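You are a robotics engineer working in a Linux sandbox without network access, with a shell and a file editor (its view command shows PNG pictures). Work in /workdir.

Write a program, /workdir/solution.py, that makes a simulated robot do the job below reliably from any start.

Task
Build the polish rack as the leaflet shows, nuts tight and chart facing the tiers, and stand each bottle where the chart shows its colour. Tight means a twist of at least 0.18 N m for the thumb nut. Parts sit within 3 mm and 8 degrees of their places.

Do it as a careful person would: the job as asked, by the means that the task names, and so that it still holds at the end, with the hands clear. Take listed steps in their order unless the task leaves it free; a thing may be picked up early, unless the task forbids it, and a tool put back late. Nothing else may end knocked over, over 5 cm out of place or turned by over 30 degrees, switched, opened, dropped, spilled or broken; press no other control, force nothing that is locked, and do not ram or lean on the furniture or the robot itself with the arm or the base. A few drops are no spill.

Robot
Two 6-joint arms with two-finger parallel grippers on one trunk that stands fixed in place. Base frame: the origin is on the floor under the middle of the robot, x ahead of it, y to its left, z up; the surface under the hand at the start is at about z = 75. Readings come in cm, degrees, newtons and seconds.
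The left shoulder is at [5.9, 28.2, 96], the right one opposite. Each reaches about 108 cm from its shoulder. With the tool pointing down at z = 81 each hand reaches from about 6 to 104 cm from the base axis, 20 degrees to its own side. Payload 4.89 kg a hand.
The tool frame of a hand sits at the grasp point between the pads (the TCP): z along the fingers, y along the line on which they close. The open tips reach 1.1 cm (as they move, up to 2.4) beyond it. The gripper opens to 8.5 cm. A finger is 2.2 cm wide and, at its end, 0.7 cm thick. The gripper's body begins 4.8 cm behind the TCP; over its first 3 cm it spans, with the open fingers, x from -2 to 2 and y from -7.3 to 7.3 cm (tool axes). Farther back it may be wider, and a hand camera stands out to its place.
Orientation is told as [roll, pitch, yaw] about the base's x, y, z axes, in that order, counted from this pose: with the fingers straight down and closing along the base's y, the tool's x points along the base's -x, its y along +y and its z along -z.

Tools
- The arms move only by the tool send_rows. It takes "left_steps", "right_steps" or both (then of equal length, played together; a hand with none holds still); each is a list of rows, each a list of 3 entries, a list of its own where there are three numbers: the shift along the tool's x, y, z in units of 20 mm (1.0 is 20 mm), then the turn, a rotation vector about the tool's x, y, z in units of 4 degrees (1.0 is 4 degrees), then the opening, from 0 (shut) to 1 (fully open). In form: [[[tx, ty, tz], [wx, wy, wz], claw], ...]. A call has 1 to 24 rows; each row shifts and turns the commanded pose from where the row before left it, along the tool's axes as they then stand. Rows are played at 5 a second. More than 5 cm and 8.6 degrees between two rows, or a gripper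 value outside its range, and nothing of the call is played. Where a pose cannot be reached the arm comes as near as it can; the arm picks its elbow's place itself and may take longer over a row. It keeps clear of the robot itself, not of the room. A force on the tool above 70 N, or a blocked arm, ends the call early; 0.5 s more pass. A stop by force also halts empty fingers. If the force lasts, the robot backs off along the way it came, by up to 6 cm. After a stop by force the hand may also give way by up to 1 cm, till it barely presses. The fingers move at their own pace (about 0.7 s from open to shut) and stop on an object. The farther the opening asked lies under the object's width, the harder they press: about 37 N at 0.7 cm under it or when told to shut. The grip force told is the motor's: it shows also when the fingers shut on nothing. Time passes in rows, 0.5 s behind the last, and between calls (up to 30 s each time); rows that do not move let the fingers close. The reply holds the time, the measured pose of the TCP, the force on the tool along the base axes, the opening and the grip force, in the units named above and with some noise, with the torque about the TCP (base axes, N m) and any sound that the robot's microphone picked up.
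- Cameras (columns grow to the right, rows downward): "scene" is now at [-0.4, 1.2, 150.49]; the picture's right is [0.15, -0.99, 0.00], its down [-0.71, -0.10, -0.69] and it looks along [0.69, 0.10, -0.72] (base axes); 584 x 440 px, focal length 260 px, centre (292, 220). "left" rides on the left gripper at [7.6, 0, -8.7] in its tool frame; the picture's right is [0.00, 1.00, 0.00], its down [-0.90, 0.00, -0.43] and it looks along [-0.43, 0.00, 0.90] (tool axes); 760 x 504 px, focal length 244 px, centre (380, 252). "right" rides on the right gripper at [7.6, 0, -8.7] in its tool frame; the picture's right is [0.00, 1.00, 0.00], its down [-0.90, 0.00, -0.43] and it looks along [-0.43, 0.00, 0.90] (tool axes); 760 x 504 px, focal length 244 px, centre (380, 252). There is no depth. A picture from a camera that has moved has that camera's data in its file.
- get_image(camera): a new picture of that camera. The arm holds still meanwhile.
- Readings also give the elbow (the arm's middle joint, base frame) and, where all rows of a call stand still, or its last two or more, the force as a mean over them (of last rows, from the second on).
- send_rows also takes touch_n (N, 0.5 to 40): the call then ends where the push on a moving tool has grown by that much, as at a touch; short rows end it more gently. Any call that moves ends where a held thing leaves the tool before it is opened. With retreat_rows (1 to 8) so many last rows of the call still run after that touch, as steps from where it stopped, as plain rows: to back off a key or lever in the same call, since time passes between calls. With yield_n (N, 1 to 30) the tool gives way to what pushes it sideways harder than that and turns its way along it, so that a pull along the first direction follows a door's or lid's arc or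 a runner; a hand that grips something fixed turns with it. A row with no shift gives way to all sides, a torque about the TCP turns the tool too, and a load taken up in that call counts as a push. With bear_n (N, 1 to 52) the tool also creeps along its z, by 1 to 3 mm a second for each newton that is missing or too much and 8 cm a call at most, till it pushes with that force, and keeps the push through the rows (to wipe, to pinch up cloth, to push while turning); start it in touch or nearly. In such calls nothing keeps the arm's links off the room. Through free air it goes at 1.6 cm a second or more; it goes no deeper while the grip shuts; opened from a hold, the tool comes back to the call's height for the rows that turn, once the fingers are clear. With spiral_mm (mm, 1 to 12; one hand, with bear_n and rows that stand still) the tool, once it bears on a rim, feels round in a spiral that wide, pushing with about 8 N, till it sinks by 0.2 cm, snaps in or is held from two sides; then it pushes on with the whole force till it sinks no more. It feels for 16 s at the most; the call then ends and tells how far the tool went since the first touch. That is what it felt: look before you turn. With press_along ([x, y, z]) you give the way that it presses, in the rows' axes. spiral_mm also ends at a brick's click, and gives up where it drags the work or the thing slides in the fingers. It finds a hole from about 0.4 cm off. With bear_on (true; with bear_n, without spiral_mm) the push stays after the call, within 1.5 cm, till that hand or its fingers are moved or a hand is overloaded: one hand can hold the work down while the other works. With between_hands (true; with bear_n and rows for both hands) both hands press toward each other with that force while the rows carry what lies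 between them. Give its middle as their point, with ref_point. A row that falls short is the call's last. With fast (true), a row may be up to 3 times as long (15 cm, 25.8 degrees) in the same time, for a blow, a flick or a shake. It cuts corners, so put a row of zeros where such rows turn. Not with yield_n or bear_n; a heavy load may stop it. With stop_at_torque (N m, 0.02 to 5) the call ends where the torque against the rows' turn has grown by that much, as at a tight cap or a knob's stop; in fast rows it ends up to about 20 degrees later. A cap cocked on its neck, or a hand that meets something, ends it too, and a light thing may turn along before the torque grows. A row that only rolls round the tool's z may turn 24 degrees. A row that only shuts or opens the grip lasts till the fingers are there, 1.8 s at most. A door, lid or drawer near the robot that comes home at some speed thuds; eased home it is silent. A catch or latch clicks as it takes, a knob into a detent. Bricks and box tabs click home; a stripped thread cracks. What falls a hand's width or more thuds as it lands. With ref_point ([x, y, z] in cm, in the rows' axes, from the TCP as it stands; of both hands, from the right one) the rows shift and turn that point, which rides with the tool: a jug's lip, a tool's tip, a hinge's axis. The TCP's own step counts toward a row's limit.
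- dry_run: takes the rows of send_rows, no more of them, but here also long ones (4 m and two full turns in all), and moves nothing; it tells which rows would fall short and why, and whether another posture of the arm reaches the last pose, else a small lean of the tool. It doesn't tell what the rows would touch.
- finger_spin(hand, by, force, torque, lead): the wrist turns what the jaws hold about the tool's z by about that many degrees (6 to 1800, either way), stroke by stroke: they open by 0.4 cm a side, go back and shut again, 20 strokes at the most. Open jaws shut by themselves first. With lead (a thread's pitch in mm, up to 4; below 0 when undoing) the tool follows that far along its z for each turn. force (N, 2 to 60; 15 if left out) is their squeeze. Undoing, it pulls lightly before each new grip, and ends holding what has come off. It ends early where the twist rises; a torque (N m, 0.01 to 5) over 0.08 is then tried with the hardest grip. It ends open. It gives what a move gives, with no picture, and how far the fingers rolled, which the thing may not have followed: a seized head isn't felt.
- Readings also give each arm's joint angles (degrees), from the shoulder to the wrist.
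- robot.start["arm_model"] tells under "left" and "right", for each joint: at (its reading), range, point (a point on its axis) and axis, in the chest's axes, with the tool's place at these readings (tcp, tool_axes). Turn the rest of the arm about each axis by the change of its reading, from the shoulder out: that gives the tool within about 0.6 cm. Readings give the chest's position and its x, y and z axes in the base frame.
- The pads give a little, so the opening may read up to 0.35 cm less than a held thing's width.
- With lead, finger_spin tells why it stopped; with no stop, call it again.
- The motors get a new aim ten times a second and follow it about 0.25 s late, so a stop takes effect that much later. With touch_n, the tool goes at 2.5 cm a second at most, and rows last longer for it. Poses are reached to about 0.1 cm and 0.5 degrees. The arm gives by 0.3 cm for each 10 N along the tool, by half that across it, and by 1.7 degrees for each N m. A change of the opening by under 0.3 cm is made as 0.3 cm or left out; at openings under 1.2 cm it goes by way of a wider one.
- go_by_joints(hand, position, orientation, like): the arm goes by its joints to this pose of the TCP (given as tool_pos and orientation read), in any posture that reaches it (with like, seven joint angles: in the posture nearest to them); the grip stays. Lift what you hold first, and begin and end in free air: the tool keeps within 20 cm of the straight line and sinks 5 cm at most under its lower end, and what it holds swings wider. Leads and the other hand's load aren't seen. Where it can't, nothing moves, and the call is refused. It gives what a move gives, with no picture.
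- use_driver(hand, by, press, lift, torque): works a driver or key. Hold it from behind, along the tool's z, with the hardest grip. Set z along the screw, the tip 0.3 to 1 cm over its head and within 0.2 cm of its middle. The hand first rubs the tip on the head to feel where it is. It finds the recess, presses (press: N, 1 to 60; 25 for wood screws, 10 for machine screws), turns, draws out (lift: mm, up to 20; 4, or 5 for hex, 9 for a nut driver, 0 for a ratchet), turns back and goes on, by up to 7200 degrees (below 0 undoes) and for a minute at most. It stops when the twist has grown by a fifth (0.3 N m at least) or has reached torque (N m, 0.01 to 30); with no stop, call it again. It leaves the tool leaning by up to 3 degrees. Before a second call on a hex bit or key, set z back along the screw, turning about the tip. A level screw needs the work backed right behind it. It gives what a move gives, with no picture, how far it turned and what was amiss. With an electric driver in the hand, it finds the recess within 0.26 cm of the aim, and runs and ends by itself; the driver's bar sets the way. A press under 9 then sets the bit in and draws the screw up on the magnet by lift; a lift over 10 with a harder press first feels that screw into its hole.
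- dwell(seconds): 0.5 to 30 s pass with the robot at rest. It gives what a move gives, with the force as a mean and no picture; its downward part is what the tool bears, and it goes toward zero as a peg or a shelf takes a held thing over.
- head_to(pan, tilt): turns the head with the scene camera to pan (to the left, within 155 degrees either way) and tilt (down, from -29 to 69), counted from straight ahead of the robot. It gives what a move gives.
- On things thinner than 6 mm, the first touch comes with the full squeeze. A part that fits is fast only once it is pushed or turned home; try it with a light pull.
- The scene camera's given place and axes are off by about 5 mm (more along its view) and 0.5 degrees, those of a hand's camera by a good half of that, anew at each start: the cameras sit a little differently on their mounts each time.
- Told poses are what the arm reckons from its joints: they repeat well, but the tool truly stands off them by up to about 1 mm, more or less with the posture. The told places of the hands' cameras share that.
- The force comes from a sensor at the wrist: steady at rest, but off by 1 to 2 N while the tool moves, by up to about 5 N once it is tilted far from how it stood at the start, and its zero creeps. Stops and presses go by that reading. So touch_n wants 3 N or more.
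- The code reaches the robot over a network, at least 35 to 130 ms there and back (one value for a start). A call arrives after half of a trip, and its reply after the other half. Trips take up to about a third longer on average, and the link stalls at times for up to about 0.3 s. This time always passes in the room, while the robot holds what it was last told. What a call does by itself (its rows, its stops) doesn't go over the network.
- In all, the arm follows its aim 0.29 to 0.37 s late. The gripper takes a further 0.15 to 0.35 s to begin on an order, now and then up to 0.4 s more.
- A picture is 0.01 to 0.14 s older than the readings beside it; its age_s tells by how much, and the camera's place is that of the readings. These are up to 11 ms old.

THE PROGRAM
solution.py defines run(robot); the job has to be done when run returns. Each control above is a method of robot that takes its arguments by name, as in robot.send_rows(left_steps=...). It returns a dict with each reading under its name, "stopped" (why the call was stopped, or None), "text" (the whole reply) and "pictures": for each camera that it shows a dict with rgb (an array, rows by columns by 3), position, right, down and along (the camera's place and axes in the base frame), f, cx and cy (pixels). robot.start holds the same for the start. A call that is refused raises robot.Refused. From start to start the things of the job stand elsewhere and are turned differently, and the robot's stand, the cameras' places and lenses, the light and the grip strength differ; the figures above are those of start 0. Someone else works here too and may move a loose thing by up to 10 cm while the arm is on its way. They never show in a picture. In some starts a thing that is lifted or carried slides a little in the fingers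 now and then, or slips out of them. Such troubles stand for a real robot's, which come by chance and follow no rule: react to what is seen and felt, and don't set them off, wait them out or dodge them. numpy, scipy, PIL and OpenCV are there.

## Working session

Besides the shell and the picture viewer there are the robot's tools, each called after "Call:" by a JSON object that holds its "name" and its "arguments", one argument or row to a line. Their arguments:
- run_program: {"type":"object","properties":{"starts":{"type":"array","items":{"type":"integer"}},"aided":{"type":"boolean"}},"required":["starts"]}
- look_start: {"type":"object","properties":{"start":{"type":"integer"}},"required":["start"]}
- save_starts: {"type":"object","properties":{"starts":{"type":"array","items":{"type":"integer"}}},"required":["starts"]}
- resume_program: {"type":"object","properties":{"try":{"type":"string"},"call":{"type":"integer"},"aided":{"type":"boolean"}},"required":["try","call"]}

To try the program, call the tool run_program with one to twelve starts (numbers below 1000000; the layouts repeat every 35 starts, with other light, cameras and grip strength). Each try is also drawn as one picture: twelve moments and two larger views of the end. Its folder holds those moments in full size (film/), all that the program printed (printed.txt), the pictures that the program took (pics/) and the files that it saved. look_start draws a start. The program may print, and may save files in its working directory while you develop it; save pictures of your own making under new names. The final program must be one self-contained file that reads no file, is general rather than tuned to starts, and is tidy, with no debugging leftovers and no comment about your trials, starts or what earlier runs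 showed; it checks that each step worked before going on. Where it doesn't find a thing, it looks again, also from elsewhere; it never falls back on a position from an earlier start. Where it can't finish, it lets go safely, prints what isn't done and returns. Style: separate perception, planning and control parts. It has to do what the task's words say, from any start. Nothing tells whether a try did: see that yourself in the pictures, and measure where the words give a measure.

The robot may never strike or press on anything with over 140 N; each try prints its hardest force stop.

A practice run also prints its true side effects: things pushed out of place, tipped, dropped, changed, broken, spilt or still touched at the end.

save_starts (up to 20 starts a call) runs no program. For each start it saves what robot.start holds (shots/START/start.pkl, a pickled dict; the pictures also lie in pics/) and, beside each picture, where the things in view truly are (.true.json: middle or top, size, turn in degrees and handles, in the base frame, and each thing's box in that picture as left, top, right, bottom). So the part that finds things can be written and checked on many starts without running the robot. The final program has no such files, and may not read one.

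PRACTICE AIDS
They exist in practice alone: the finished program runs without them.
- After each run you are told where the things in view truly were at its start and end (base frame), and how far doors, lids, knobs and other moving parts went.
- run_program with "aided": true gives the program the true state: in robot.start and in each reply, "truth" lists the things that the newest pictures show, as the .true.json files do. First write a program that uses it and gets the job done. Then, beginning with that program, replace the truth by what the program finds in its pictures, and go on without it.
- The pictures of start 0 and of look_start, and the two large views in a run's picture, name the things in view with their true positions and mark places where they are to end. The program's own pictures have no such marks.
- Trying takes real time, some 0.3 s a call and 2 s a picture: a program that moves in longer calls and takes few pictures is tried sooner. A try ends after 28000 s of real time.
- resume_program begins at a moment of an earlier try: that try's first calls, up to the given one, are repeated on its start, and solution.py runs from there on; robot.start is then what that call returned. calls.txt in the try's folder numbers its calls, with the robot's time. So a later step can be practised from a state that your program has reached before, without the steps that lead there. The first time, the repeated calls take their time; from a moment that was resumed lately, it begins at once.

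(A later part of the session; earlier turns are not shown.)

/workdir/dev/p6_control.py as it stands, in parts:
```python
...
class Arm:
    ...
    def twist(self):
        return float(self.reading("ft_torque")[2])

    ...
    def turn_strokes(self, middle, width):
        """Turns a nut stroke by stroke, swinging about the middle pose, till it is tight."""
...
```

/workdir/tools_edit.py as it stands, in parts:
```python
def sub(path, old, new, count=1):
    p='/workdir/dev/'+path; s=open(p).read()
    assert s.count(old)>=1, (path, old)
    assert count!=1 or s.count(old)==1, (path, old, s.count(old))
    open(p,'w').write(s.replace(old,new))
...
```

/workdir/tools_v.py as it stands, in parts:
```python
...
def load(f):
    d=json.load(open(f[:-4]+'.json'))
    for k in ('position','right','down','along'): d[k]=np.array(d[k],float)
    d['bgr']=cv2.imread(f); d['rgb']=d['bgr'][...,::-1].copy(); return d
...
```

```bash
cd /workdir; cat dev/p7_job.py
```

```text
# =============================================================================
# The job
# =============================================================================

@dataclass(eq=False)
class Step:
    """A part to be built in, with its seat in the base's axes."""
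    name: str
    shape: Shape
    seat: np.ndarray
    colour: str = ""
    is_pushed_home: bool = False


def is_seated(item, seat):
    turned = angle_between(item.pose[:3, 2], seat[:3, 2])
    if item.shape not in ROUND:
        turned = min(turn_between(item.pose, pose) for pose in like_poses(item.shape, seat))
    return distance(item.pose, seat) < 0.3 and turned < 6


def leaflet_steps(colours):
    """The leaflet's steps in their order; the colours are the chart's, in rows from the bottom."""
    tier_places = [np.array([x, 0, z + 0.1]) for x, z in zip(PEG_XS, STEP_HEIGHTS)]
    chart_place = np.array([STUD_X, 0, STEP_HEIGHTS[-1] + 0.1])
    ends = {"right": -HALF_SPAN, "left": HALF_SPAN}
    steps = [Step(f"{end} side", SIDE, shift(0, y, 0.05)) for end, y in ends.items()]
    steps += [Step(f"{row} tier", TIER, shift(*place)) for row, place in zip(("bottom", "middle", "top"), tier_places)]
    steps += [Step("chart", CHART, shift(*chart_place))]
    steps += [Step(f"{end} nut", NUT, shift(*chart_place + (0, y, BAR_HEIGHT))) for end, y in reversed(ends.items())]
    steps += [Step(f"{colour} bottle", BOTTLE, shift(*place + (0, y, TIER_HEIGHT - SOCKET_DEPTH)), colour)
              for place, row in zip(tier_places[::-1], colours[::-1]) for y, colour in zip(SOCKET_YS[::-1], row[::-1])]
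    return steps


class Job:
    """Surveys the table, works through the leaflet and checks the result."""

    MOST_ROUNDS, MOST_ATTEMPTS, MOST_SETBACKS = 3, 24, 9
    # The gap that the fingers keep to other things; failing that, they may brush them.
    GAPS = (0.2, -0.3)
    WORK_CENTRE = (62.0, 4.0)
    TABLE_TOP = Area((72, 4), 24, 62)
    # Lookouts are (x, y, height, yaw) about a centre, for the left arm; the right arm's are their mirror images.
    FIRST_LOOKOUTS = [[(2, 24, 33, 0)], [(14, 22, 34, 0), (-6, 30, 33, -60)], [(4, 46, 36, 0), (-10, 22, 36, 0)]]
    SURVEY_LOOKOUTS = [(0, 8, 27, 90), (0, 4, 27, -90), (0, 22, 27, -90),
                       (0, 40, 29, -90), (2, 36, 29, 0), (-4, 20, 27, 0)]
    NEAR_LOOKOUTS = [[(0, -9, 25, 0), (0, 9, 25, 0), (11, 0, 25, 0)],
                     [(-8, 0, 27, -80), (6, -8, 24, 70), (-8, 12, 27, 0)]]
    WIDE_LOOKOUTS = [(-8, 12, 34, 0), (-8, 34, 34, 0), (-8, 56, 34, 0),
                     (14, 56, 34, 0), (14, 34, 34, 0), (14, 10, 36, 0)]
    PARKING = (-16, 56, 38, 0)
    OVERLOOK_Z = TABLE_Z + 22

    def __init__(self, robot):
        self.link = Link(robot)
        self.left, self.right = self.arms = Arm(self.link, "left"), Arm(self.link, "right")
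        self.scene = Scene()
        self.steps = []
        self.tried = []
        self.last_loss = np.array(self.WORK_CENTRE)
        self.is_stock_known = False

    # ---- looking

    def look_from(self, arm, poses, opening=None):
        """The views from those of the poses that the arm can get to."""
        obstacles, views = self.scene.without(arm.load and arm.load.item), []
        for pose in poses:
            pose = lifted_clear(pose, arm.opening, obstacles, arm.load_points, gap=3.0)
            if arm.route_to(pose, obstacles, opening):
                arm.travel(pose, obstacles, opening)
                views.append(arm.look())
                if arm.load:
                    views[-1].hide(arm.load.item.points)
        return views

    def look_around(self, arm, centre, places):
        return self.look_from(arm, lookouts(centre, places, arm.side))

    def survey(self):
        """Finds the base, tunes the cameras on it, finds all other things and reads the chart."""
        scene = self.scene
        views = [arm.view_of(self.link.readings["pictures"][arm.side]) for arm in self.arms]
        for places in self.FIRST_LOOKOUTS:
            views += [view for arm in self.arms for view in self.look_around(arm, self.WORK_CENTRE, places)]
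            balance_colours(views, self.TABLE_TOP.samples(TABLE_Z))
            scene.items = find_parts(BASE, RESTS[BASE], 1, views, Area(self.WORK_CENTRE, 26, 34), [])
            if scene.items:
                break
        else:
            raise Setback("the base is not to be found")
        for arm in self.arms:
            self.clear_for(arm)
            views += self.look_around(arm, scene.base.place, self.SURVEY_LOOKOUTS)
        area = Area(scene.base.place, 26, 54)
        balance_colours(views, Area(scene.base.place, 6, 6, step=0.1).samples(scene.base.place[2]), BASE_TONE)
        for shapes in ((TIER, CHART), (TIER, CHART, SIDE, BOTTLE, NUT)):
            for arm in self.arms:
                calibrate(arm.mount, views, scene.base, scene.without(scene.base))
            for item in scene.items:
                refine(item, views, scene.items)
            scene.find_lacking(views, area, shapes)
        scene.items += filter(None, [find_tray(scene.of_shape(shape), views) for shape in (TIER, BOTTLE)])
        scene.items += holders_of(scene.of_shape(SIDE))
        scene.items += find_leaflet([view for view in views if view.mount is self.right.mount])
        self.face_rack()
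        self.steps = leaflet_steps(self.chart_colours(views))

    def face_rack(self):
        """The base fits either way round; the tiers are to face the robot, or else the bottles."""
        base = self.scene.base
        if base.pose[:3, 0] @ heading(45) < 0:
            base.pose = base.pose @ turn(Z, 180)
        base.seat = np.eye(4)

    def chart_colours(self, views):
        for reach in (7, 12, 4):
            chart, = self.locate(CHART)
            colours = read_chart(chart, views, self.scene.items)
            if colours:
                return colours
            yaws = yaw_of(chart.pose) + np.array([0, 180])
            poses = [tool_pose(chart.place + 20 * Z - reach * heading(yaw), yaw) for yaw in yaws]
            views = self.look_from(self.arm_near(chart.place), poses)
            refine(chart, views, self.scene.items)
            face_print(chart, views, self.scene.items)
        raise Setback("the chart cannot be read")

    def search(self, centre, is_found, arm=None):
        """Looks around the centre and then over the whole table, till the views show what is sought."""
        views = [view for each in self.arms if each.aim[2, 3] < self.OVERLOOK_Z - 1
                 for view in self.look_from(each, [raised(each.aim, self.OVERLOOK_Z - each.aim[2, 3])])]
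        arm = arm or self.arm_near(centre)
        for places in self.NEAR_LOOKOUTS:
            views += self.look_around(arm, centre, places)
            if views and is_found(views, Area(centre, 16, 16)):
                return True
        if views and is_found(views, Area(centre, 28, 28)):
            return True
        centre = self.scene.base.place
        for arm in [arm] if arm.load else self.arms:
            self.clear_for(arm)
            views += self.look_around(arm, centre, self.WIDE_LOOKOUTS)
        return is_found(views, Area(centre, 34, 70))

    def take_stock(self):
        """Finds whatever has been lost, so that no hand runs into it."""
        if not self.is_stock_known and not self.scene.is_complete:
            self.search(self.last_loss, self.scene.update)
        self.is_stock_known = True

    def locate(self, shape, colour=""):
        """The loose parts of a kind: first any on the base, then those that lie on top of others or near the rack."""
        def is_found(views, area):
            scene.update(views, area)
            return bool(scene.loose(shape, colour))

        def rank(item):
            return distance(item.pose, scene.base.pose) - 10 * item.middle[2] - 1000 * (item in scene.on_base())

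        scene = self.scene
        if not scene.loose(shape, colour) and not self.search(self.last_loss, is_found):
            raise Unfinished(f"the {Item(shape, np.eye(4), colour)} is not to be found")
        return sorted(scene.loose(shape, colour), key=rank)

    def find_rack(self, arm):
        if not self.search(self.scene.base.place, self.scene.find_rack, arm):
            raise Unfinished("the rack is not to be found")

    def lose(self, item):
        self.scene.items.remove(item)
        self.last_loss = item.middle
        self.is_stock_known = False

    # ---- sharing the room between the arms

    def park(self, arm):
        rest, = lookouts(self.WORK_CENTRE, [self.PARKING], arm.side)
        if distance(arm.aim, rest) > 2:
            arm.travel(rest, self.scene.items)

    def clear_for(self, arm):
        self.park(self.right if arm is self.left else self.left)

    def arms_by_nearness(self, place):
        return self.arms if place[1] > self.scene.base.place[1] else self.arms[::-1]

    def arm_near(self, place):
        arm = self.arms_by_nearness(place)[0]
        self.clear_for(arm)
        return arm

    # ---- moving one part

    def plan(self, item, goals, limits):
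        """An arm and a transfer that bring the item to one of the goals; None if there is none."""
        for arm in self.arms_by_nearness(item.middle):
            transfer = plan_transfer(arm, item, goals, self.scene.without(item), limits, self.tried)
            if transfer:
                return arm, transfer
        return None

    def pick(self, arm, item, transfer):
        """Looks at the item from close by and takes it.

        The looks at its neighbours and at the lift end after two vain goes, so that a poor picture cannot hold up
        the job; the load is measured before it is set down in any case.
        """
        scene, grasp, wary = self.scene, transfer.grasp, len(self.tried) < 2
        item.pose = transfer.start
        self.tried.append(grasp)
        self.clear_for(arm)
        views = self.look_from(arm, [item.pose @ grasp.tool @ shift(-2, 4, -12)], grasp.opening)
        near = lifted_clear(item.pose @ grasp.tool @ shift(z=-STANDOFF), grasp.opening, scene.items)
        arm.travel(near, scene.items, grasp.opening)
        views.append(arm.look())
        if not scene.confirm(item, views) or turn_between(item.pose, transfer.start) > 25:
            self.lose(item)
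            raise Setback(f"the {item} is not where it was")
        if wary:
            self.check_neighbours(item, views)
        tool = item.pose @ grasp.tool
        arm.travel(backed_off(tool, arm.aim[2, 3] - tool[2, 3]), scene.items)
        try:
            arm.take(item, grasp)
        except Setback:
            if not arm.load:
                self.lose(item)
            raise
        if wary:
            self.check_lift(arm)

    def check_neighbours(self, item, views):
        """Makes sure that the things near the item are in their places."""
        moved = [other for other in self.scene.unseen(views) if distance(other.pose, item.pose) < 20]
        for other in moved:
            self.lose(other)
        if moved:
            raise Setback(f"the {moved[0]} is not where it was")

    def check_lift(self, arm):
        """Looks whether the load has come up with the hand; if it has stayed behind, it is put back."""
        item, origin = arm.load.item, arm.load.origin
        seen = Item(item.shape, item.pose)
        fit_held(seen, arm.look(), self.scene.without(item))
        if item.middle[2] - seen.middle[2] > 0.9:
            arm.sink(LIFT + 0.2)
            arm.let_go()
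            item.pose = origin
            raise Setback(f"the {item} has slid in the fingers")

    def measure_load(self, arm, view):
        """Finds how the load sits in the fingers; returns whether the view shows that."""
        load = arm.load
        load.item.pose = view.tool @ load.first_hold
        fit_held(load.item, view, self.scene.items)
        is_seen = load.item.support >= 0.25
        if is_seen:
            load.hold = inverse(view.tool) @ load.item.pose
        load.item.pose = view.tool @ load.hold
        return is_seen

    def hover(self, arm, pose, entry):
        """Holds the load over a pose and returns the view from there."""
        obstacles = self.scene.without(arm.load.item)
        tool = raised(pose, max(HOVER, entry + 2.3)) @ inverse(arm.load.hold)
        arm.travel(lifted_clear(tool, arm.opening, obstacles, arm.load_points, gap=0.2), obstacles)
        return arm.look()

    def line_up(self, arm, seat):
        """Measures the load and the rack from just over the seat; returns where the seat then is."""
        scene, item = self.scene, arm.load.item
        for _ in range(3):
            before = scene.base.pose @ seat
            view = self.hover(arm, before, JOINTS[item.shape].entry)
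            if not self.measure_load(arm, view):
                raise Setback(f"the {item} does not sit in the fingers as it should")
            if not scene.track_rack([view]):
                self.find_rack(arm)
            elif distance(before, scene.base.pose @ seat) < 0.8:
                goal = scene.base.pose @ seat
                if stance_gap([goal @ inverse(arm.load.hold)], arm.opening, scene.without(item)) < -0.2:
                    raise Setback(f"the {item} has slid too far in the fingers")
                return goal
        raise Setback("the rack is not where it was")

    def fit_in(self, arm, seat):
        """Puts the held part into its seat and lets go."""
        item = arm.load.item
        joint = JOINTS[item.shape]
        for spiral in joint.spirals:
            goal = self.line_up(arm, seat)
            if not arm.insert(goal, joint, spiral):
                view = arm.look()
                is_seen = self.measure_load(arm, view) and self.scene.track_rack([view])
                if not is_seen or not is_seated(item, self.scene.base.pose @ seat):
                    arm.rise(joint.entry + 1.5, spacing=0.7)
                    continue
            arm.let_go()
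            return
        raise Setback(f"the {item} does not go into its place")

    def screw_on(self, arm, seat):
        """Starts the held nut on its stud, turns it down and tightens it."""
        nut, grasp = arm.load.item, arm.load.grasp
        for _ in range(3):
            goal = self.line_up(arm, seat @ turn(Z, NUT_SWING)) @ turn(Z, -NUT_SWING)
            if arm.start_nut(goal):
                arm.load = None
                arm.screw_down(level_pose(nut.place, yaw_of(goal)), grasp)
                return
            arm.rise(2, spacing=0.7)
        raise Setback("the nut does not go on its stud")

    def screw_further(self, nut, seat):
        """Goes on with a nut that is on its stud already; returns the arm that did it."""
        scene, grasp, poses = self.scene, GRASPS[NUT][0], like_poses(NUT, nut.pose)
        for arm in self.arms_by_nearness(nut.place):
            stance = best_stance(arm, NUT, poses, grasp, scene.without(nut), Limits(swing=NUT_SWING))
            if stance:
                self.clear_for(arm)
                arm.travel(raised(stance.pose @ grasp.tool, STANDOFF), scene.items, grasp.opening)
                if not scene.track_rack([arm.look()]):
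                    self.find_rack(arm)
                    raise Setback("the rack is not where it was")
                middle = level_pose((*(scene.base.pose @ seat)[:2, 3], nut.place[2]), yaw_of(stance.pose))
                arm.move(middle @ grasp.tool, spacing=1.0, touch_n=5)
                arm.screw_down(middle, grasp)
                return arm
        raise Unfinished("the nut is out of reach")

    def put_down(self, arm, pose):
        """Stands the held part on a tray or the table, or a side in its holder, and lets go."""
        item = arm.load.item
        self.measure_load(arm, self.hover(arm, pose, 0.0))
        if item.shape is SIDE and tilt_of(pose) < 10:
            rests = arm.insert(pose, JOINTS[HOLDER], spiral=5)
        else:
            rests = any(arm.lower_to(pose, 0.4, beyond=1.4, touch=touch) and arm.height_over(pose) < 0.7
                        for touch in (4, 7))
        if not rests:
            arm.rise(3)
            raise Setback(f"the {item} does not come to rest where it should")
        arm.let_go()
        item.pose = pose

    def spare_places(self, item, rest=UPRIGHT):
        """Free places on the trays, the nearest tray first; for a side, the free holders."""
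        scene, others = self.scene, self.scene.without(item)
        if item.shape is SIDE:
            return [holder.pose @ turn(Z, yaw) for holder in scene.of_shape(HOLDER) for yaw in (0, 180)
                    if all(distance(holder.pose, other.pose) > 2 for other in others if other.shape is SIDE)]
        trays = sorted(scene.of_shape(TRAY), key=lambda tray: distance(tray.pose, item.pose))
        return [spot for tray in trays for spot in free_spots(item.shape, rest, tray, others)]

    def set_aside(self, item, spots, gap):
        """Puts the item on one of the spots; returns whether there is a way to do so."""
        planned = self.plan(item, spots, Limits(gap))
        if planned:
            arm, transfer = planned
            self.pick(arm, item, transfer)
            self.put_down(arm, transfer.goal)
            self.tried.clear()
        return bool(planned)

    def hand_on(self, item, spots, goals, limits):
        """Puts the item on a spot from which it can be brought to one of the goals; returns whether there is a way."""
        obstacles, onward = self.scene.without(item), replace(limits, gap=0.4)
        if not self.plan(item, spots, Limits(limits.gap)):
            return False
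        return any(self.set_aside(item, [spot], limits.gap) for spot in spots
                   if any(plan_transfer(arm, Item(item.shape, spot), goals, obstacles, onward) for arm in self.arms))

    def turn_halfway(self, item, spots, gap):
        """Puts a fallen part down so that it can then be stood on one of the spots; returns whether there is a way."""
        rests = [at_rest(item.shape, turned) for turned in HALFWAY[item.shape]]
        halfway = [spot for rest in rests for spot in self.spare_places(item, rest)]
        return tilt_of(item.pose) > 30 and self.hand_on(item, halfway, spots, Limits(gap))

    def move_away(self, item, gap, away_from):
        """Stands a part on a free spot clear of another, or gets it halfway there; returns whether there is a way."""
        spots = [spot for spot in self.spare_places(item) if gap_to(away_from, Item(item.shape, spot).points) > 5]
        return self.set_aside(item, spots, gap) or self.turn_halfway(item, spots, gap)

    def make_room(self, item, gap):
        """Moves a bottle or a fallen part that crowds the item; returns whether there is one that can be moved."""
        gaps = {other: gap_to(other, item.points) for other in self.scene.without(item, *self.scene.built)
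                if other.shape is BOTTLE or other.shape in FALLS and is_fallen(other)}
        return any(self.move_away(other, gap, item) for other in sorted(gaps, key=gaps.get) if gaps[other] < 5)

    def prepare(self, item, goal, limits):
        """Moves an item that cannot be brought to its goal as it lies, or what crowds it; returns whether it could."""
        spots = self.spare_places(item)
        return (self.hand_on(item, spots, [goal], limits) or self.turn_halfway(item, spots, limits.gap)
                or self.make_room(item, limits.gap))

    def build_in(self, arm, item, transfer, step):
        """Takes the item and builds it in."""
        seat = inverse(self.scene.base.pose) @ transfer.goal
        self.pick(arm, item, transfer)
        if step.shape is NUT:
            self.screw_on(arm, seat)
        else:
            self.fit_in(arm, seat)
            step.is_pushed_home = True
        self.check_built(arm, item, step)

    def attempt(self, step):
        """One go at a step; it may end with no more than having made room or having stood the part up."""
        self.take_stock()
        scene, items = self.scene, self.locate(step.shape, step.colour)
        goal = scene.base.pose @ step.seat
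        for item in items:
            if step.shape is NUT and distance(item.pose, goal) < NUT_ON_STUD - 0.3:
                return self.check_built(self.screw_further(item, step.seat), item, step)
            if is_seated(item, goal) and (step.is_pushed_home or step.shape is BOTTLE):
                return scene.build_in(item, step.seat)
        in_the_way = [other for other in scene.on_base() if other is not items[0]]
        if any(self.move_away(other, gap, scene.base) for other in in_the_way for gap in self.GAPS):
            return None
        for gap, item in itertools.product(self.GAPS, items):
            limits = Limits(gap, lean=40 if step.shape is CHART else 30, swing=NUT_SWING * (step.shape is NUT))
            planned = not is_fallen(item) and self.plan(item, [goal], limits)
            if planned:
                return self.build_in(planned[0], item, planned[1], step)
            if self.prepare(item, goal, limits):
                return None
        self.lose(items[0])
        raise Setback(f"there is no way to take the {items[0]}")

    def check_built(self, arm, item, step):
        """Looks whether the item that the arm has let go of sits in its seat."""
        scene = self.scene
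        item.pose = scene.base.pose @ step.seat
        views = [arm.look()]
        scene.track_rack(views)
        item.pose = scene.base.pose @ step.seat
        if (sighting(item, views[0], scene.items, leeway=0.27) or 0) < 0.45:
            views += self.look_around(arm, item.place, self.NEAR_LOOKOUTS[0])
            scene.track_rack(views)
            if not scene.confirm(item, views):
                self.lose(item)
                raise Setback(f"the {item} has not stayed in its place")
            if not is_seated(item, scene.base.pose @ step.seat):
                raise Setback(f"the {item} does not sit in its place")
        scene.build_in(item, step.seat)

    def put_back(self, arm):
        """Puts the load down where it came from or on a free spot; failing that, it is lowered till it rests."""
        item, origin, obstacles = arm.load.item, arm.load.origin, self.scene.without(arm.load.item)
        stances = (best_stance(arm, item.shape, like_poses(item.shape, spot), arm.load.grasp, obstacles, Limits())
                   for spot in self.spare_places(item))
        spots = [stance.pose for stance in itertools.islice(filter(None, stances), 2)]
        for spot in spots + [origin] if tilt_of(origin) > 3 else [origin] + spots:
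            with contextlib.suppress(Setback):
                if arm.holds:
                    self.put_down(arm, spot)
        with contextlib.suppress(Setback):
            if arm.holds:
                arm.sink(lowest_z(item) - TABLE_Z)

    def recover(self):
        """Leaves the hands empty after a setback."""
        for arm in self.arms:
            if arm.holds:
                self.put_back(arm)
            if arm.load:
                self.lose(arm.load.item)
                arm.let_go(rise=3)

    # ---- the whole

    def open_steps(self):
        return [step for step in self.steps if not any(item.seat is step.seat for item in self.scene.items)]

    def carry_out(self, step):
        """Has go after go at a step till it is seen to be done."""
        self.tried.clear()
        setbacks = 0
        for _ in range(self.MOST_ATTEMPTS):
            try:
                self.attempt(step)
            except Setback as setback:
                print(f"{step.name}: {setback}")
                setbacks += 1
                self.recover()
            if step not in self.open_steps():
                return
            if setbacks == self.MOST_SETBACKS:
                break
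        raise Unfinished(f"the {step.name} could not be put in its place")

    def inspect(self):
        """Looks at the finished rack from its front; what does not show in its seat counts as not built in."""
        scene = self.scene
        base, arm = scene.base, self.arm_near(scene.base.place)
        views = self.look_from(arm, [base.pose @ shift(-3, y, 28) @ POINTING_DOWN for y in (-7, 7)])
        if not scene.track_rack(views):
            self.find_rack(arm)
        for item in scene.unseen(views, built=True):
            self.lose(item)

    def work(self):
        """Does the steps in their order; only a bottle may be left for later, as nothing rests on it."""
        self.survey()
        for _ in range(self.MOST_ROUNDS):
            for step in self.open_steps():
                try:
                    self.carry_out(step)
                except Unfinished as reason:
                    if step.shape is not BOTTLE:
                        raise
                    print(f"{step.name}: {reason}")
                    self.recover()
            self.inspect()
            if not self.open_steps():
                return

    def withdraw(self):
        self.recover()
        for arm in self.arms:
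            self.park(arm)

    def report(self):
        undone = [step.name for step in self.open_steps()] if self.steps else ["the whole job"]
        if undone:
            print(f"Not done: {', '.join(undone)}.")
        else:
            print("The rack is built and all bottles stand in their places.")


def run(robot):
    job = Job(robot)
    for stage in (job.work, job.withdraw):
        try:
            stage()
        except Exception as reason:  # Whatever ends the work, the hands still have to let go and withdraw.
            print(f"Stopped ({type(reason).__name__}): {reason}.")
    job.report()
```

```bash
cd /workdir; grep -c "fell short" runs/023_start*/log.txt; sed -n 1,180p dev/p6_control.py
```

```text
runs/023_start210/log.txt:5
runs/023_start216/log.txt:5
runs/023_start217/log.txt:5
runs/023_start218/log.txt:6
runs/023_start219/log.txt:4
runs/023_start221/log.txt:6
runs/023_start226/log.txt:6
runs/023_start229/log.txt:5
runs/023_start233/log.txt:5
runs/023_start234/log.txt:5
runs/023_start235/log.txt:5
runs/023_start237/log.txt:2
# =============================================================================
# Control
# =============================================================================

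class Setback(Exception):
    """A step did not come out as meant; it may be tried again."""


class Unfinished(Exception):
    """The job cannot go on."""


# Twists in N m. A weak grip slips on the nut before the wanted twist; then the least one has to be felt.
WANTED_TWIST, LEAST_TWIST = 0.27, 0.215


class Link:
    """The robot with its newest readings."""

    def __init__(self, robot):
        self.robot = robot
        self.readings = dict(robot.start)

    def call(self, name, **arguments):
        try:
            reply = getattr(self.robot, name)(**arguments)
        except self.robot.Refused as refusal:
            raise Setback(f"the robot refused {name}: {refusal}") from refusal
        self.readings.update(reply)
        return reply


@dataclass(frozen=True)
class Joint:
    """How a part goes into its seat.

    These are the heights over the seat at which it meets its partner and at which it has surely entered, the push (N)
    that it needs, and the widths (mm) of the spirals in which it may be felt round on one grip.
    """
    entry: float
    entered: float
    push: float = 0.0
    spirals: tuple = (3, 5, 7)


JOINTS = {
    SIDE: Joint(TONGUE_DEPTH, 0.7, push=20),
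    TIER: Joint(PEG_HEIGHT, 0.9, push=20),
    CHART: Joint(2.1, 1.6, push=15),
    NUT: Joint(NUT_ON_STUD, 1.08),
    BOTTLE: Joint(SOCKET_DEPTH, 0.4, spirals=(3,)),
    HOLDER: Joint(TONGUE_DEPTH, 0.7),
}


@dataclass
class Load:
    """A held part: the pose from which it was taken, and its pose in the tool's axes, then and now."""
    item: Item
    grasp: Grasp
    origin: np.ndarray
    first_hold: np.ndarray
    hold: np.ndarray


class Arm:
    """One arm with its gripper and camera."""

    MOST_ROWS = 24
    MOST_STROKES = 40
    SQUEEZE = 1.5

    def __init__(self, link, side):
        self.link, self.side = link, side
        chest = pose_from_axes(link.readings["chest position"], *link.readings["chest axes"])
        self.kinematics = Kinematics(link.readings["arm_model"][side], chest)
        self.mount = Mount()
        self.aim = self.pose
        self.asked_opening = min(self.opening, FULL_OPENING)
        self.load = None

    def reading(self, name):
        return np.array(self.link.readings[f"{self.side}_{name}"], float)

    @property
    def pose(self):
        pose = shift(*self.reading("tool_pos"))
        pose[:3, :3] = Rotation.from_euler("xyz", self.reading("orientation"), degrees=True).as_matrix()
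        return pose @ POINTING_DOWN

    @property
    def joints(self):
        return self.reading("joint angles")[self.kinematics.moving]

    @property
    def opening(self):
        return float(self.reading("gripper_width"))

    @property
    def twist(self):
        return float(self.reading("ft_torque")[2])

    @property
    def holds(self):
        return self.load is not None and -0.42 < self.opening - self.load.grasp.width < 1.5

    @property
    def load_points(self):
        return self.load and transform(self.load.hold, surface_points(self.load.item.shape))

    def look(self):
        return self.view_of(self.link.call("get_image", camera=self.side)["pictures"][self.side])

    def view_of(self, picture):
        return View(picture, self.mount, self.pose, self.opening)

    def rows_for(self, path, openings):
        steps = [step_between(before, after) for before, after in zip([self.aim, *path], path)]
        return [[(step[:3] / 2).round(6).tolist(), (np.degrees(step[3:]) / 4).round(6).tolist(), float(share)]
                for step, share in zip(steps, openings / FULL_OPENING)]

    def follow(self, path, openings=None, **options):
        """Plays the path, with one opening or one for each pose; returns why it was stopped, or None."""
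        openings = np.broadcast_to(self.asked_opening if openings is None else openings, len(path))
        for first in range(0, len(path), self.MOST_ROWS):
            part = path[first:first + self.MOST_ROWS]
            asked = openings[first:first + self.MOST_ROWS].clip(0, FULL_OPENING)
            reply = self.link.call("send_rows", **{f"{self.side}_steps": self.rows_for(part, asked)}, **options)
            self.asked_opening, stopped = float(asked[-1]), reply["stopped"]
            has_arrived = distance(self.pose, part[-1]) <= 0.8 and turn_between(self.pose, part[-1]) <= 4
            if not (stopped or options or has_arrived):
                stopped = "it fell short"
            self.track_aim(part[-1], trusted=not stopped and "bear_n" not in options)
            if self.load:
                self.load.item.pose = self.pose @ self.load.hold
                if not self.holds:
                    raise Setback(f"the {self.load.item} has slipped out of the fingers")
            if stopped:
                return stopped
        return None

    def track_aim(self, expected, trusted):
        """Keeps track of the commanded pose, about which the measured one scatters."""
        near = distance(expected, self.pose) < 0.25 and turn_between(expected, self.pose) < 1.0
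        share = 0.2 if trusted and near else 1.0
        self.aim = expected @ pose_from_step(share * step_between(expected, self.pose))

    def move(self, goal, spacing=4.0, **options):
        return self.follow(line_between(self.aim, goal, spacing=spacing), **options)

    def rise(self, height, spacing=2.0):
        return self.move(raised(self.aim, height), spacing)

    def route_to(self, goal, obstacles, opening=None):
        obstacles = [item for item in obstacles if not self.load or item is not self.load.item]
        widest = min(max(self.opening, opening or 0), FULL_OPENING)
        if joints_at(self.kinematics, self.joints, self.aim, goal, obstacles) is None:
            return None
        return plan_route(self.kinematics, self.joints, self.aim, goal, widest, obstacles, self.load_points)

    def travel(self, goal, obstacles, opening=None):
        """Goes to the goal on a route that keeps clear of the obstacles."""
        route = self.route_to(goal, obstacles, opening)
        if route is None:
            raise Setback(f"the {self.side} hand has no clear way")
        openings = [self.asked_opening] * len(route.up) + [opening or self.asked_opening] * len(route.onward)
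        stopped = self.follow(route.up + route.onward, openings)
        if stopped:
            raise Setback(f"the {self.side} hand did not arrive: {stopped}")
        if opening and abs(self.opening - opening) > 0.3:
            self.set_opening(opening)

    def set_opening(self, opening):
        self.follow([self.aim], opening)

    def press_down(self, force, rows, **options):
        self.follow([self.aim] * rows, bear_n=force, press_along=(-Z @ self.aim[:3, :3]).tolist(), **options)

    def take(self, item, grasp):
        """Goes straight down to the item, grips it and lifts it a little."""
```

```bash
cd /workdir; sed -n 224,330p dev/p6_control.py; python3 - <<'E'
import pickle
t=pickle.load(open('/workdir/runs/025_start240/tape.pkl','rb'))
for i in (47,48,82,83):
    n,kw,r=t[i]; print(i,n,kw, r['stopped'], r['left_tool_pos'], r['text'][:400])
E
```

```text
    def sink(self, depth):
        """Goes down till the hand or its load rests on something, by so much at the most."""
        self.move(raised(self.aim, -depth), spacing=0.3, touch_n=4)

    def weigh(self):
        """The downward force on the tool at rest."""
        self.follow([self.aim] * 4)
        return -float(self.reading("ft_force")[2])

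    def start_nut(self, seat):
        """Sets the held nut on its stud and turns it to and fro till it drops on; returns whether it did."""
        free_weight = self.weigh()
        self.lower_to(seat @ turn(Z, NUT_SWING), NUT_ON_STUD, beyond=-0.3)
        for direction in (-1, 1, -1):
            nut = self.aim @ self.load.hold
            self.follow([nut @ turn(Z, direction * angle) @ inverse(self.load.hold)
                         for angle in np.linspace(0, 2 * NUT_SWING, 13)[1:]], bear_n=4)
            if self.height_over(seat) < JOINTS[NUT].entered:
                return True
        return self.is_caught(free_weight)

    def is_caught(self, free_weight):
        """Pulls lightly at the load; if that takes more than its weight, it is let down again."""
        before = self.aim
        self.rise(0.6, spacing=0.2)
        if self.weigh() < free_weight + 1.8:
            return False
        self.move(before, spacing=0.2)
        return True

    def regrip(self, pose, width, squeeze):
        """Opens the fingers, rolls to the pose and shuts them again."""
        swing = step_between(self.aim, pose)[5]
        count = int(abs(np.degrees(swing)) // 23) + 1
        path = [self.aim @ pose_from_step([0, 0, 0, 0, 0, swing * share]) for share in np.arange(count + 1) / count]
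        self.follow([*path, *line_between(path[-1], pose), pose], [width + 0.8] * (len(path) + 1) + [width - squeeze])

    def screw_down(self, nut, grasp):
        """Turns the nut that is at this pose down and tight, and comes away from it."""
        try:
            self.turn_strokes(nut @ grasp.tool, grasp.width)
        finally:
            self.set_opening(grasp.opening)
            self.rise(HOVER + 1.0)

    def turn_strokes(self, middle, width):
        """Turns a nut stroke by stroke, swinging about the middle pose, till it is tight."""
        idle_twists, twists = [], []
        for _ in range(self.MOST_STROKES):
            start = middle @ turn(Z, -NUT_SWING)
            self.regrip(start, width, 0.4)
            if abs(self.opening - width) > 0.35:
                raise Setback("the nut is not between the fingers")
            idle_twists.append(self.twist)
            stroke = [self.aim @ turn(Z, angle) @ shift(z=THREAD_PITCH * angle / 360)
                      for angle in np.linspace(0, 2 * NUT_SWING, 10)[1:]]
            if not self.follow(stroke, stop_at_torque=0.1):
                middle = middle @ shift(z=THREAD_PITCH * 2 * NUT_SWING / 360)
                continue
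            self.regrip(start, width, width)
            twists.append(self.tighten(float(np.median(idle_twists))))
            if max(twists) >= WANTED_TWIST or max(twists) >= LEAST_TWIST and len(twists) > 1:
                return
        raise Setback("the nut does not come tight")

    def tighten(self, idle_twist):
        """Turns the gripped nut on in small steps till it is tight or the swing is used up; returns the top twist."""
        twists, turned = [0.0], 0.0
        while max(twists) < WANTED_TWIST and turned < 2 * NUT_SWING - 6:
            step = 3.0 if twists[-1] > 0.08 else 5.0
            turned += step
            self.follow([self.aim @ turn(Z, step)] * 2)
            twists.append(self.twist - idle_twist)
        return max(twists)


47 send_rows {'left_steps': [[[0.0, 0.0, 0.0], [0.0, 0.0, 0.0], 0.3764705882352941]]} None [71.45, 1.81, 84.18] time: 125.5
left_tool_pos: [71.45, 1.81, 84.18]
left_orientation: [-0.7, -0.5, -0.2]
left_ft_force: [0.3, 0.3, -0.2]
left_mean force: [0.35, 0.08, 0.07]
left_ft_torque: [-0.03, 0.05, -0.01]
left_gripper_width: 3.19
left_grip_force: 0.3
left_joint angles: [21.4, 45.4, 0.0, 71.3, 117.4, 89.6, 21.2]
left_elbow: [33.9, 30.3, 125.78]
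right_tool_pos: [46.02, -52.11, 112.89]
right_orientation: [0.1, 0.0,
48 send_rows {'left_steps': [[[-0.007999, -0.011198, -0.916563], [-0.0, 0.0, 0.0], 0.3764705882352941], [[-0.007999, -0.011198, -0.916563], [0.0, 0.0, 0.0], 0.3764705882352941], [[-0.007999, -0.011198, -0.916563], [0.0, 0.0, 0.0], 0.3764705882352941]]} None [71.42, 2.06, 88.63] time: 126.9
left_tool_pos: [71.42, 2.06, 88.63]
left_orientation: [0.1, -0.4, -0.2]
left_ft_force: [0.7, 0.3, -1.0]
left_ft_torque: [-0.04, 0.1, -0.03]
left_gripper_width: 3.19
left_grip_force: 0.0
left_joint angles: [21.4, 42.8, 0.0, 68.7, 111.9, 90.2, 21.2]
left_elbow: [32.6, 30.79, 127.2]
right_tool_pos: [46.02, -52.11, 112.89]
right_orientation: [0.1, 0.0, 0.1]
right_ft_force: [-0.6, -0.5, -0.
82 send_rows {'left_steps': [[[0.0, 0.0, 0.0], [0.0, 0.0, 0.0], 0.44235294117647056]]} None [63.33, 12.28, 81.48] time: 201.7
left_tool_pos: [63.33, 12.28, 81.48]
left_orientation: [-0.1, 0.0, -0.2]
left_ft_force: [0.3, 0.1, 0.7]
left_mean force: [0.31, 0.25, 0.78]
left_ft_torque: [-0.02, 0.06, -0.02]
left_gripper_width: 3.76
left_grip_force: 0.1
left_joint angles: [15.4, 33.7, 0.0, 97.3, 131.0, 89.9, 15.2]
left_elbow: [28.5, 35.12, 131.4]
right_tool_pos: [46.02, -52.13, 112.9]
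right_orientation: [0.1, 0.0, 0
83 send_rows {'left_steps': [[[0.0, -0.0016, -0.916665], [-0.0, -0.0, -0.0], 0.44235294117647056], [[0.0, -0.0016, -0.916665], [0.0, 0.0, 0.0], 0.44235294117647056], [[0.0, -0.0016, -0.916665], [0.0, 0.0, 0.0], 0.44235294117647056]]} None [63.34, 12.26, 86.06] time: 203.1
left_tool_pos: [63.34, 12.26, 86.06]
left_orientation: [-0.1, 0.0, -0.2]
left_ft_force: [0.6, 0.1, -1.0]
left_ft_torque: [-0.01, 0.07, -0.03]
left_gripper_width: 3.76
left_grip_force: 0.0
left_joint angles: [15.4, 29.8, 0.0, 95.4, 125.3, 89.9, 15.2]
left_elbow: [26.2, 35.69, 132.89]
right_tool_pos: [46.02, -52.13, 112.9]
right_orientation: [0.1, 0.0, 0.1]
right_ft_force: [-0.3, -0.6, 0
```

```bash
cd /workdir; python3 - <<'E'
from tools_edit import sub
sub('p6_control.py','''            self.turn_strokes(nut @ grasp.tool, grasp.width)
        finally:''','''            twist = self.turn_strokes(nut @ grasp.tool, grasp.width)
            print(f"A nut is tightened to {twist:.2f} N m.")
        finally:''')
sub('p6_control.py','''about the middle pose, till it is tight."""''','''about the middle pose, till it is tight; returns the twist."""''')
sub('p6_control.py','''len(twists) > 1:
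                return
''','''len(twists) > 1:
                return max(twists)
''')
E
./build.sh; awk 'length>120' solution.py | wc -l; tmp/fk.sh 2 3 14 32 | cut -c1-260 | tail -8; md5sum solution.py; rm -rf /tmp/dev_026; cp -r dev /tmp/dev_026; cp solution.py /tmp/solution_026.py; head -40 solution.py; grep -n "open(\|pickle\|note(\|truth" solution.py; head -5 runs/025_start240/calls.txt
```

```text
2697 solution.py
0

L2 | r:nut 0>0@59,-12 l0 |A nut is tightened to 0.32 N m. |A nut is tightened to 0.32 N m. | r:orange 91>0@62,-13 l60 |OK | 804s 26s
L14 |A nut is tightened to 0.32 N m. |A nut is tightened to 0.32 N m. | r:yellow 48>0@64,-8 l45 |OK | 775s 19s
L3 | r:orange 78>0@49,16 l45 |A nut is tightened to 0.32 N m. |A nut is tightened to 0.32 N m. | r:purple 93>90@58,-38 l0 | r:purple 90>0@50,-17 l60 |OK | 847s 25s
L32 |A nut is tightened to 0.32 N m. |A nut is tightened to 0.32 N m. | l:black 93>0@65,-38 l60 | r:teal 60>0@68,-20 l60 |OK | 814s 27s
d568e89cb8931e80624c2c7a5a04074f  solution.py
"""Builds the polish rack and stands the bottles in it as its colour chart shows.

The hand cameras survey the table, and models of the parts are fitted to their pictures. Each part is then looked at
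from close by, taken, measured in the fingers, set into its seat by touch and looked at again. What has been moved or
has slipped is sought anew, and what has fallen over is stood up first.

Lengths are in cm and poses are 4 x 4 matrices. The file has five parts: geometry and part models, perception,
planning, control, and the job itself.
"""
import contextlib
import functools
import itertools
from dataclasses import dataclass, replace

import cv2
import numpy as np
from scipy import ndimage
from scipy.linalg import block_diag
from scipy.optimize import least_squares, linear_sum_assignment
from scipy.spatial import cKDTree
from scipy.spatial.transform import Rotation

# =============================================================================
# Geometry
# =============================================================================

X, Y, Z = np.eye(3)
UPRIGHT = np.eye(4)
POINTING_DOWN = np.diag([-1.0, 1.0, -1.0, 1.0])


def unit(vector):
    vector = np.asarray(vector, float)
    return vector / np.maximum(np.linalg.norm(vector, axis=-1, keepdims=True), 1e-9)


def shift(x=0.0, y=0.0, z=0.0):
    pose = np.eye(4)
    pose[:3, 3] = x, y, z
    return pose
1 1.6 s send_rows
2 1.8 s get_image
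3 3.2 s send_rows
4 3.4 s get_image
5 7.8 s send_rows
```

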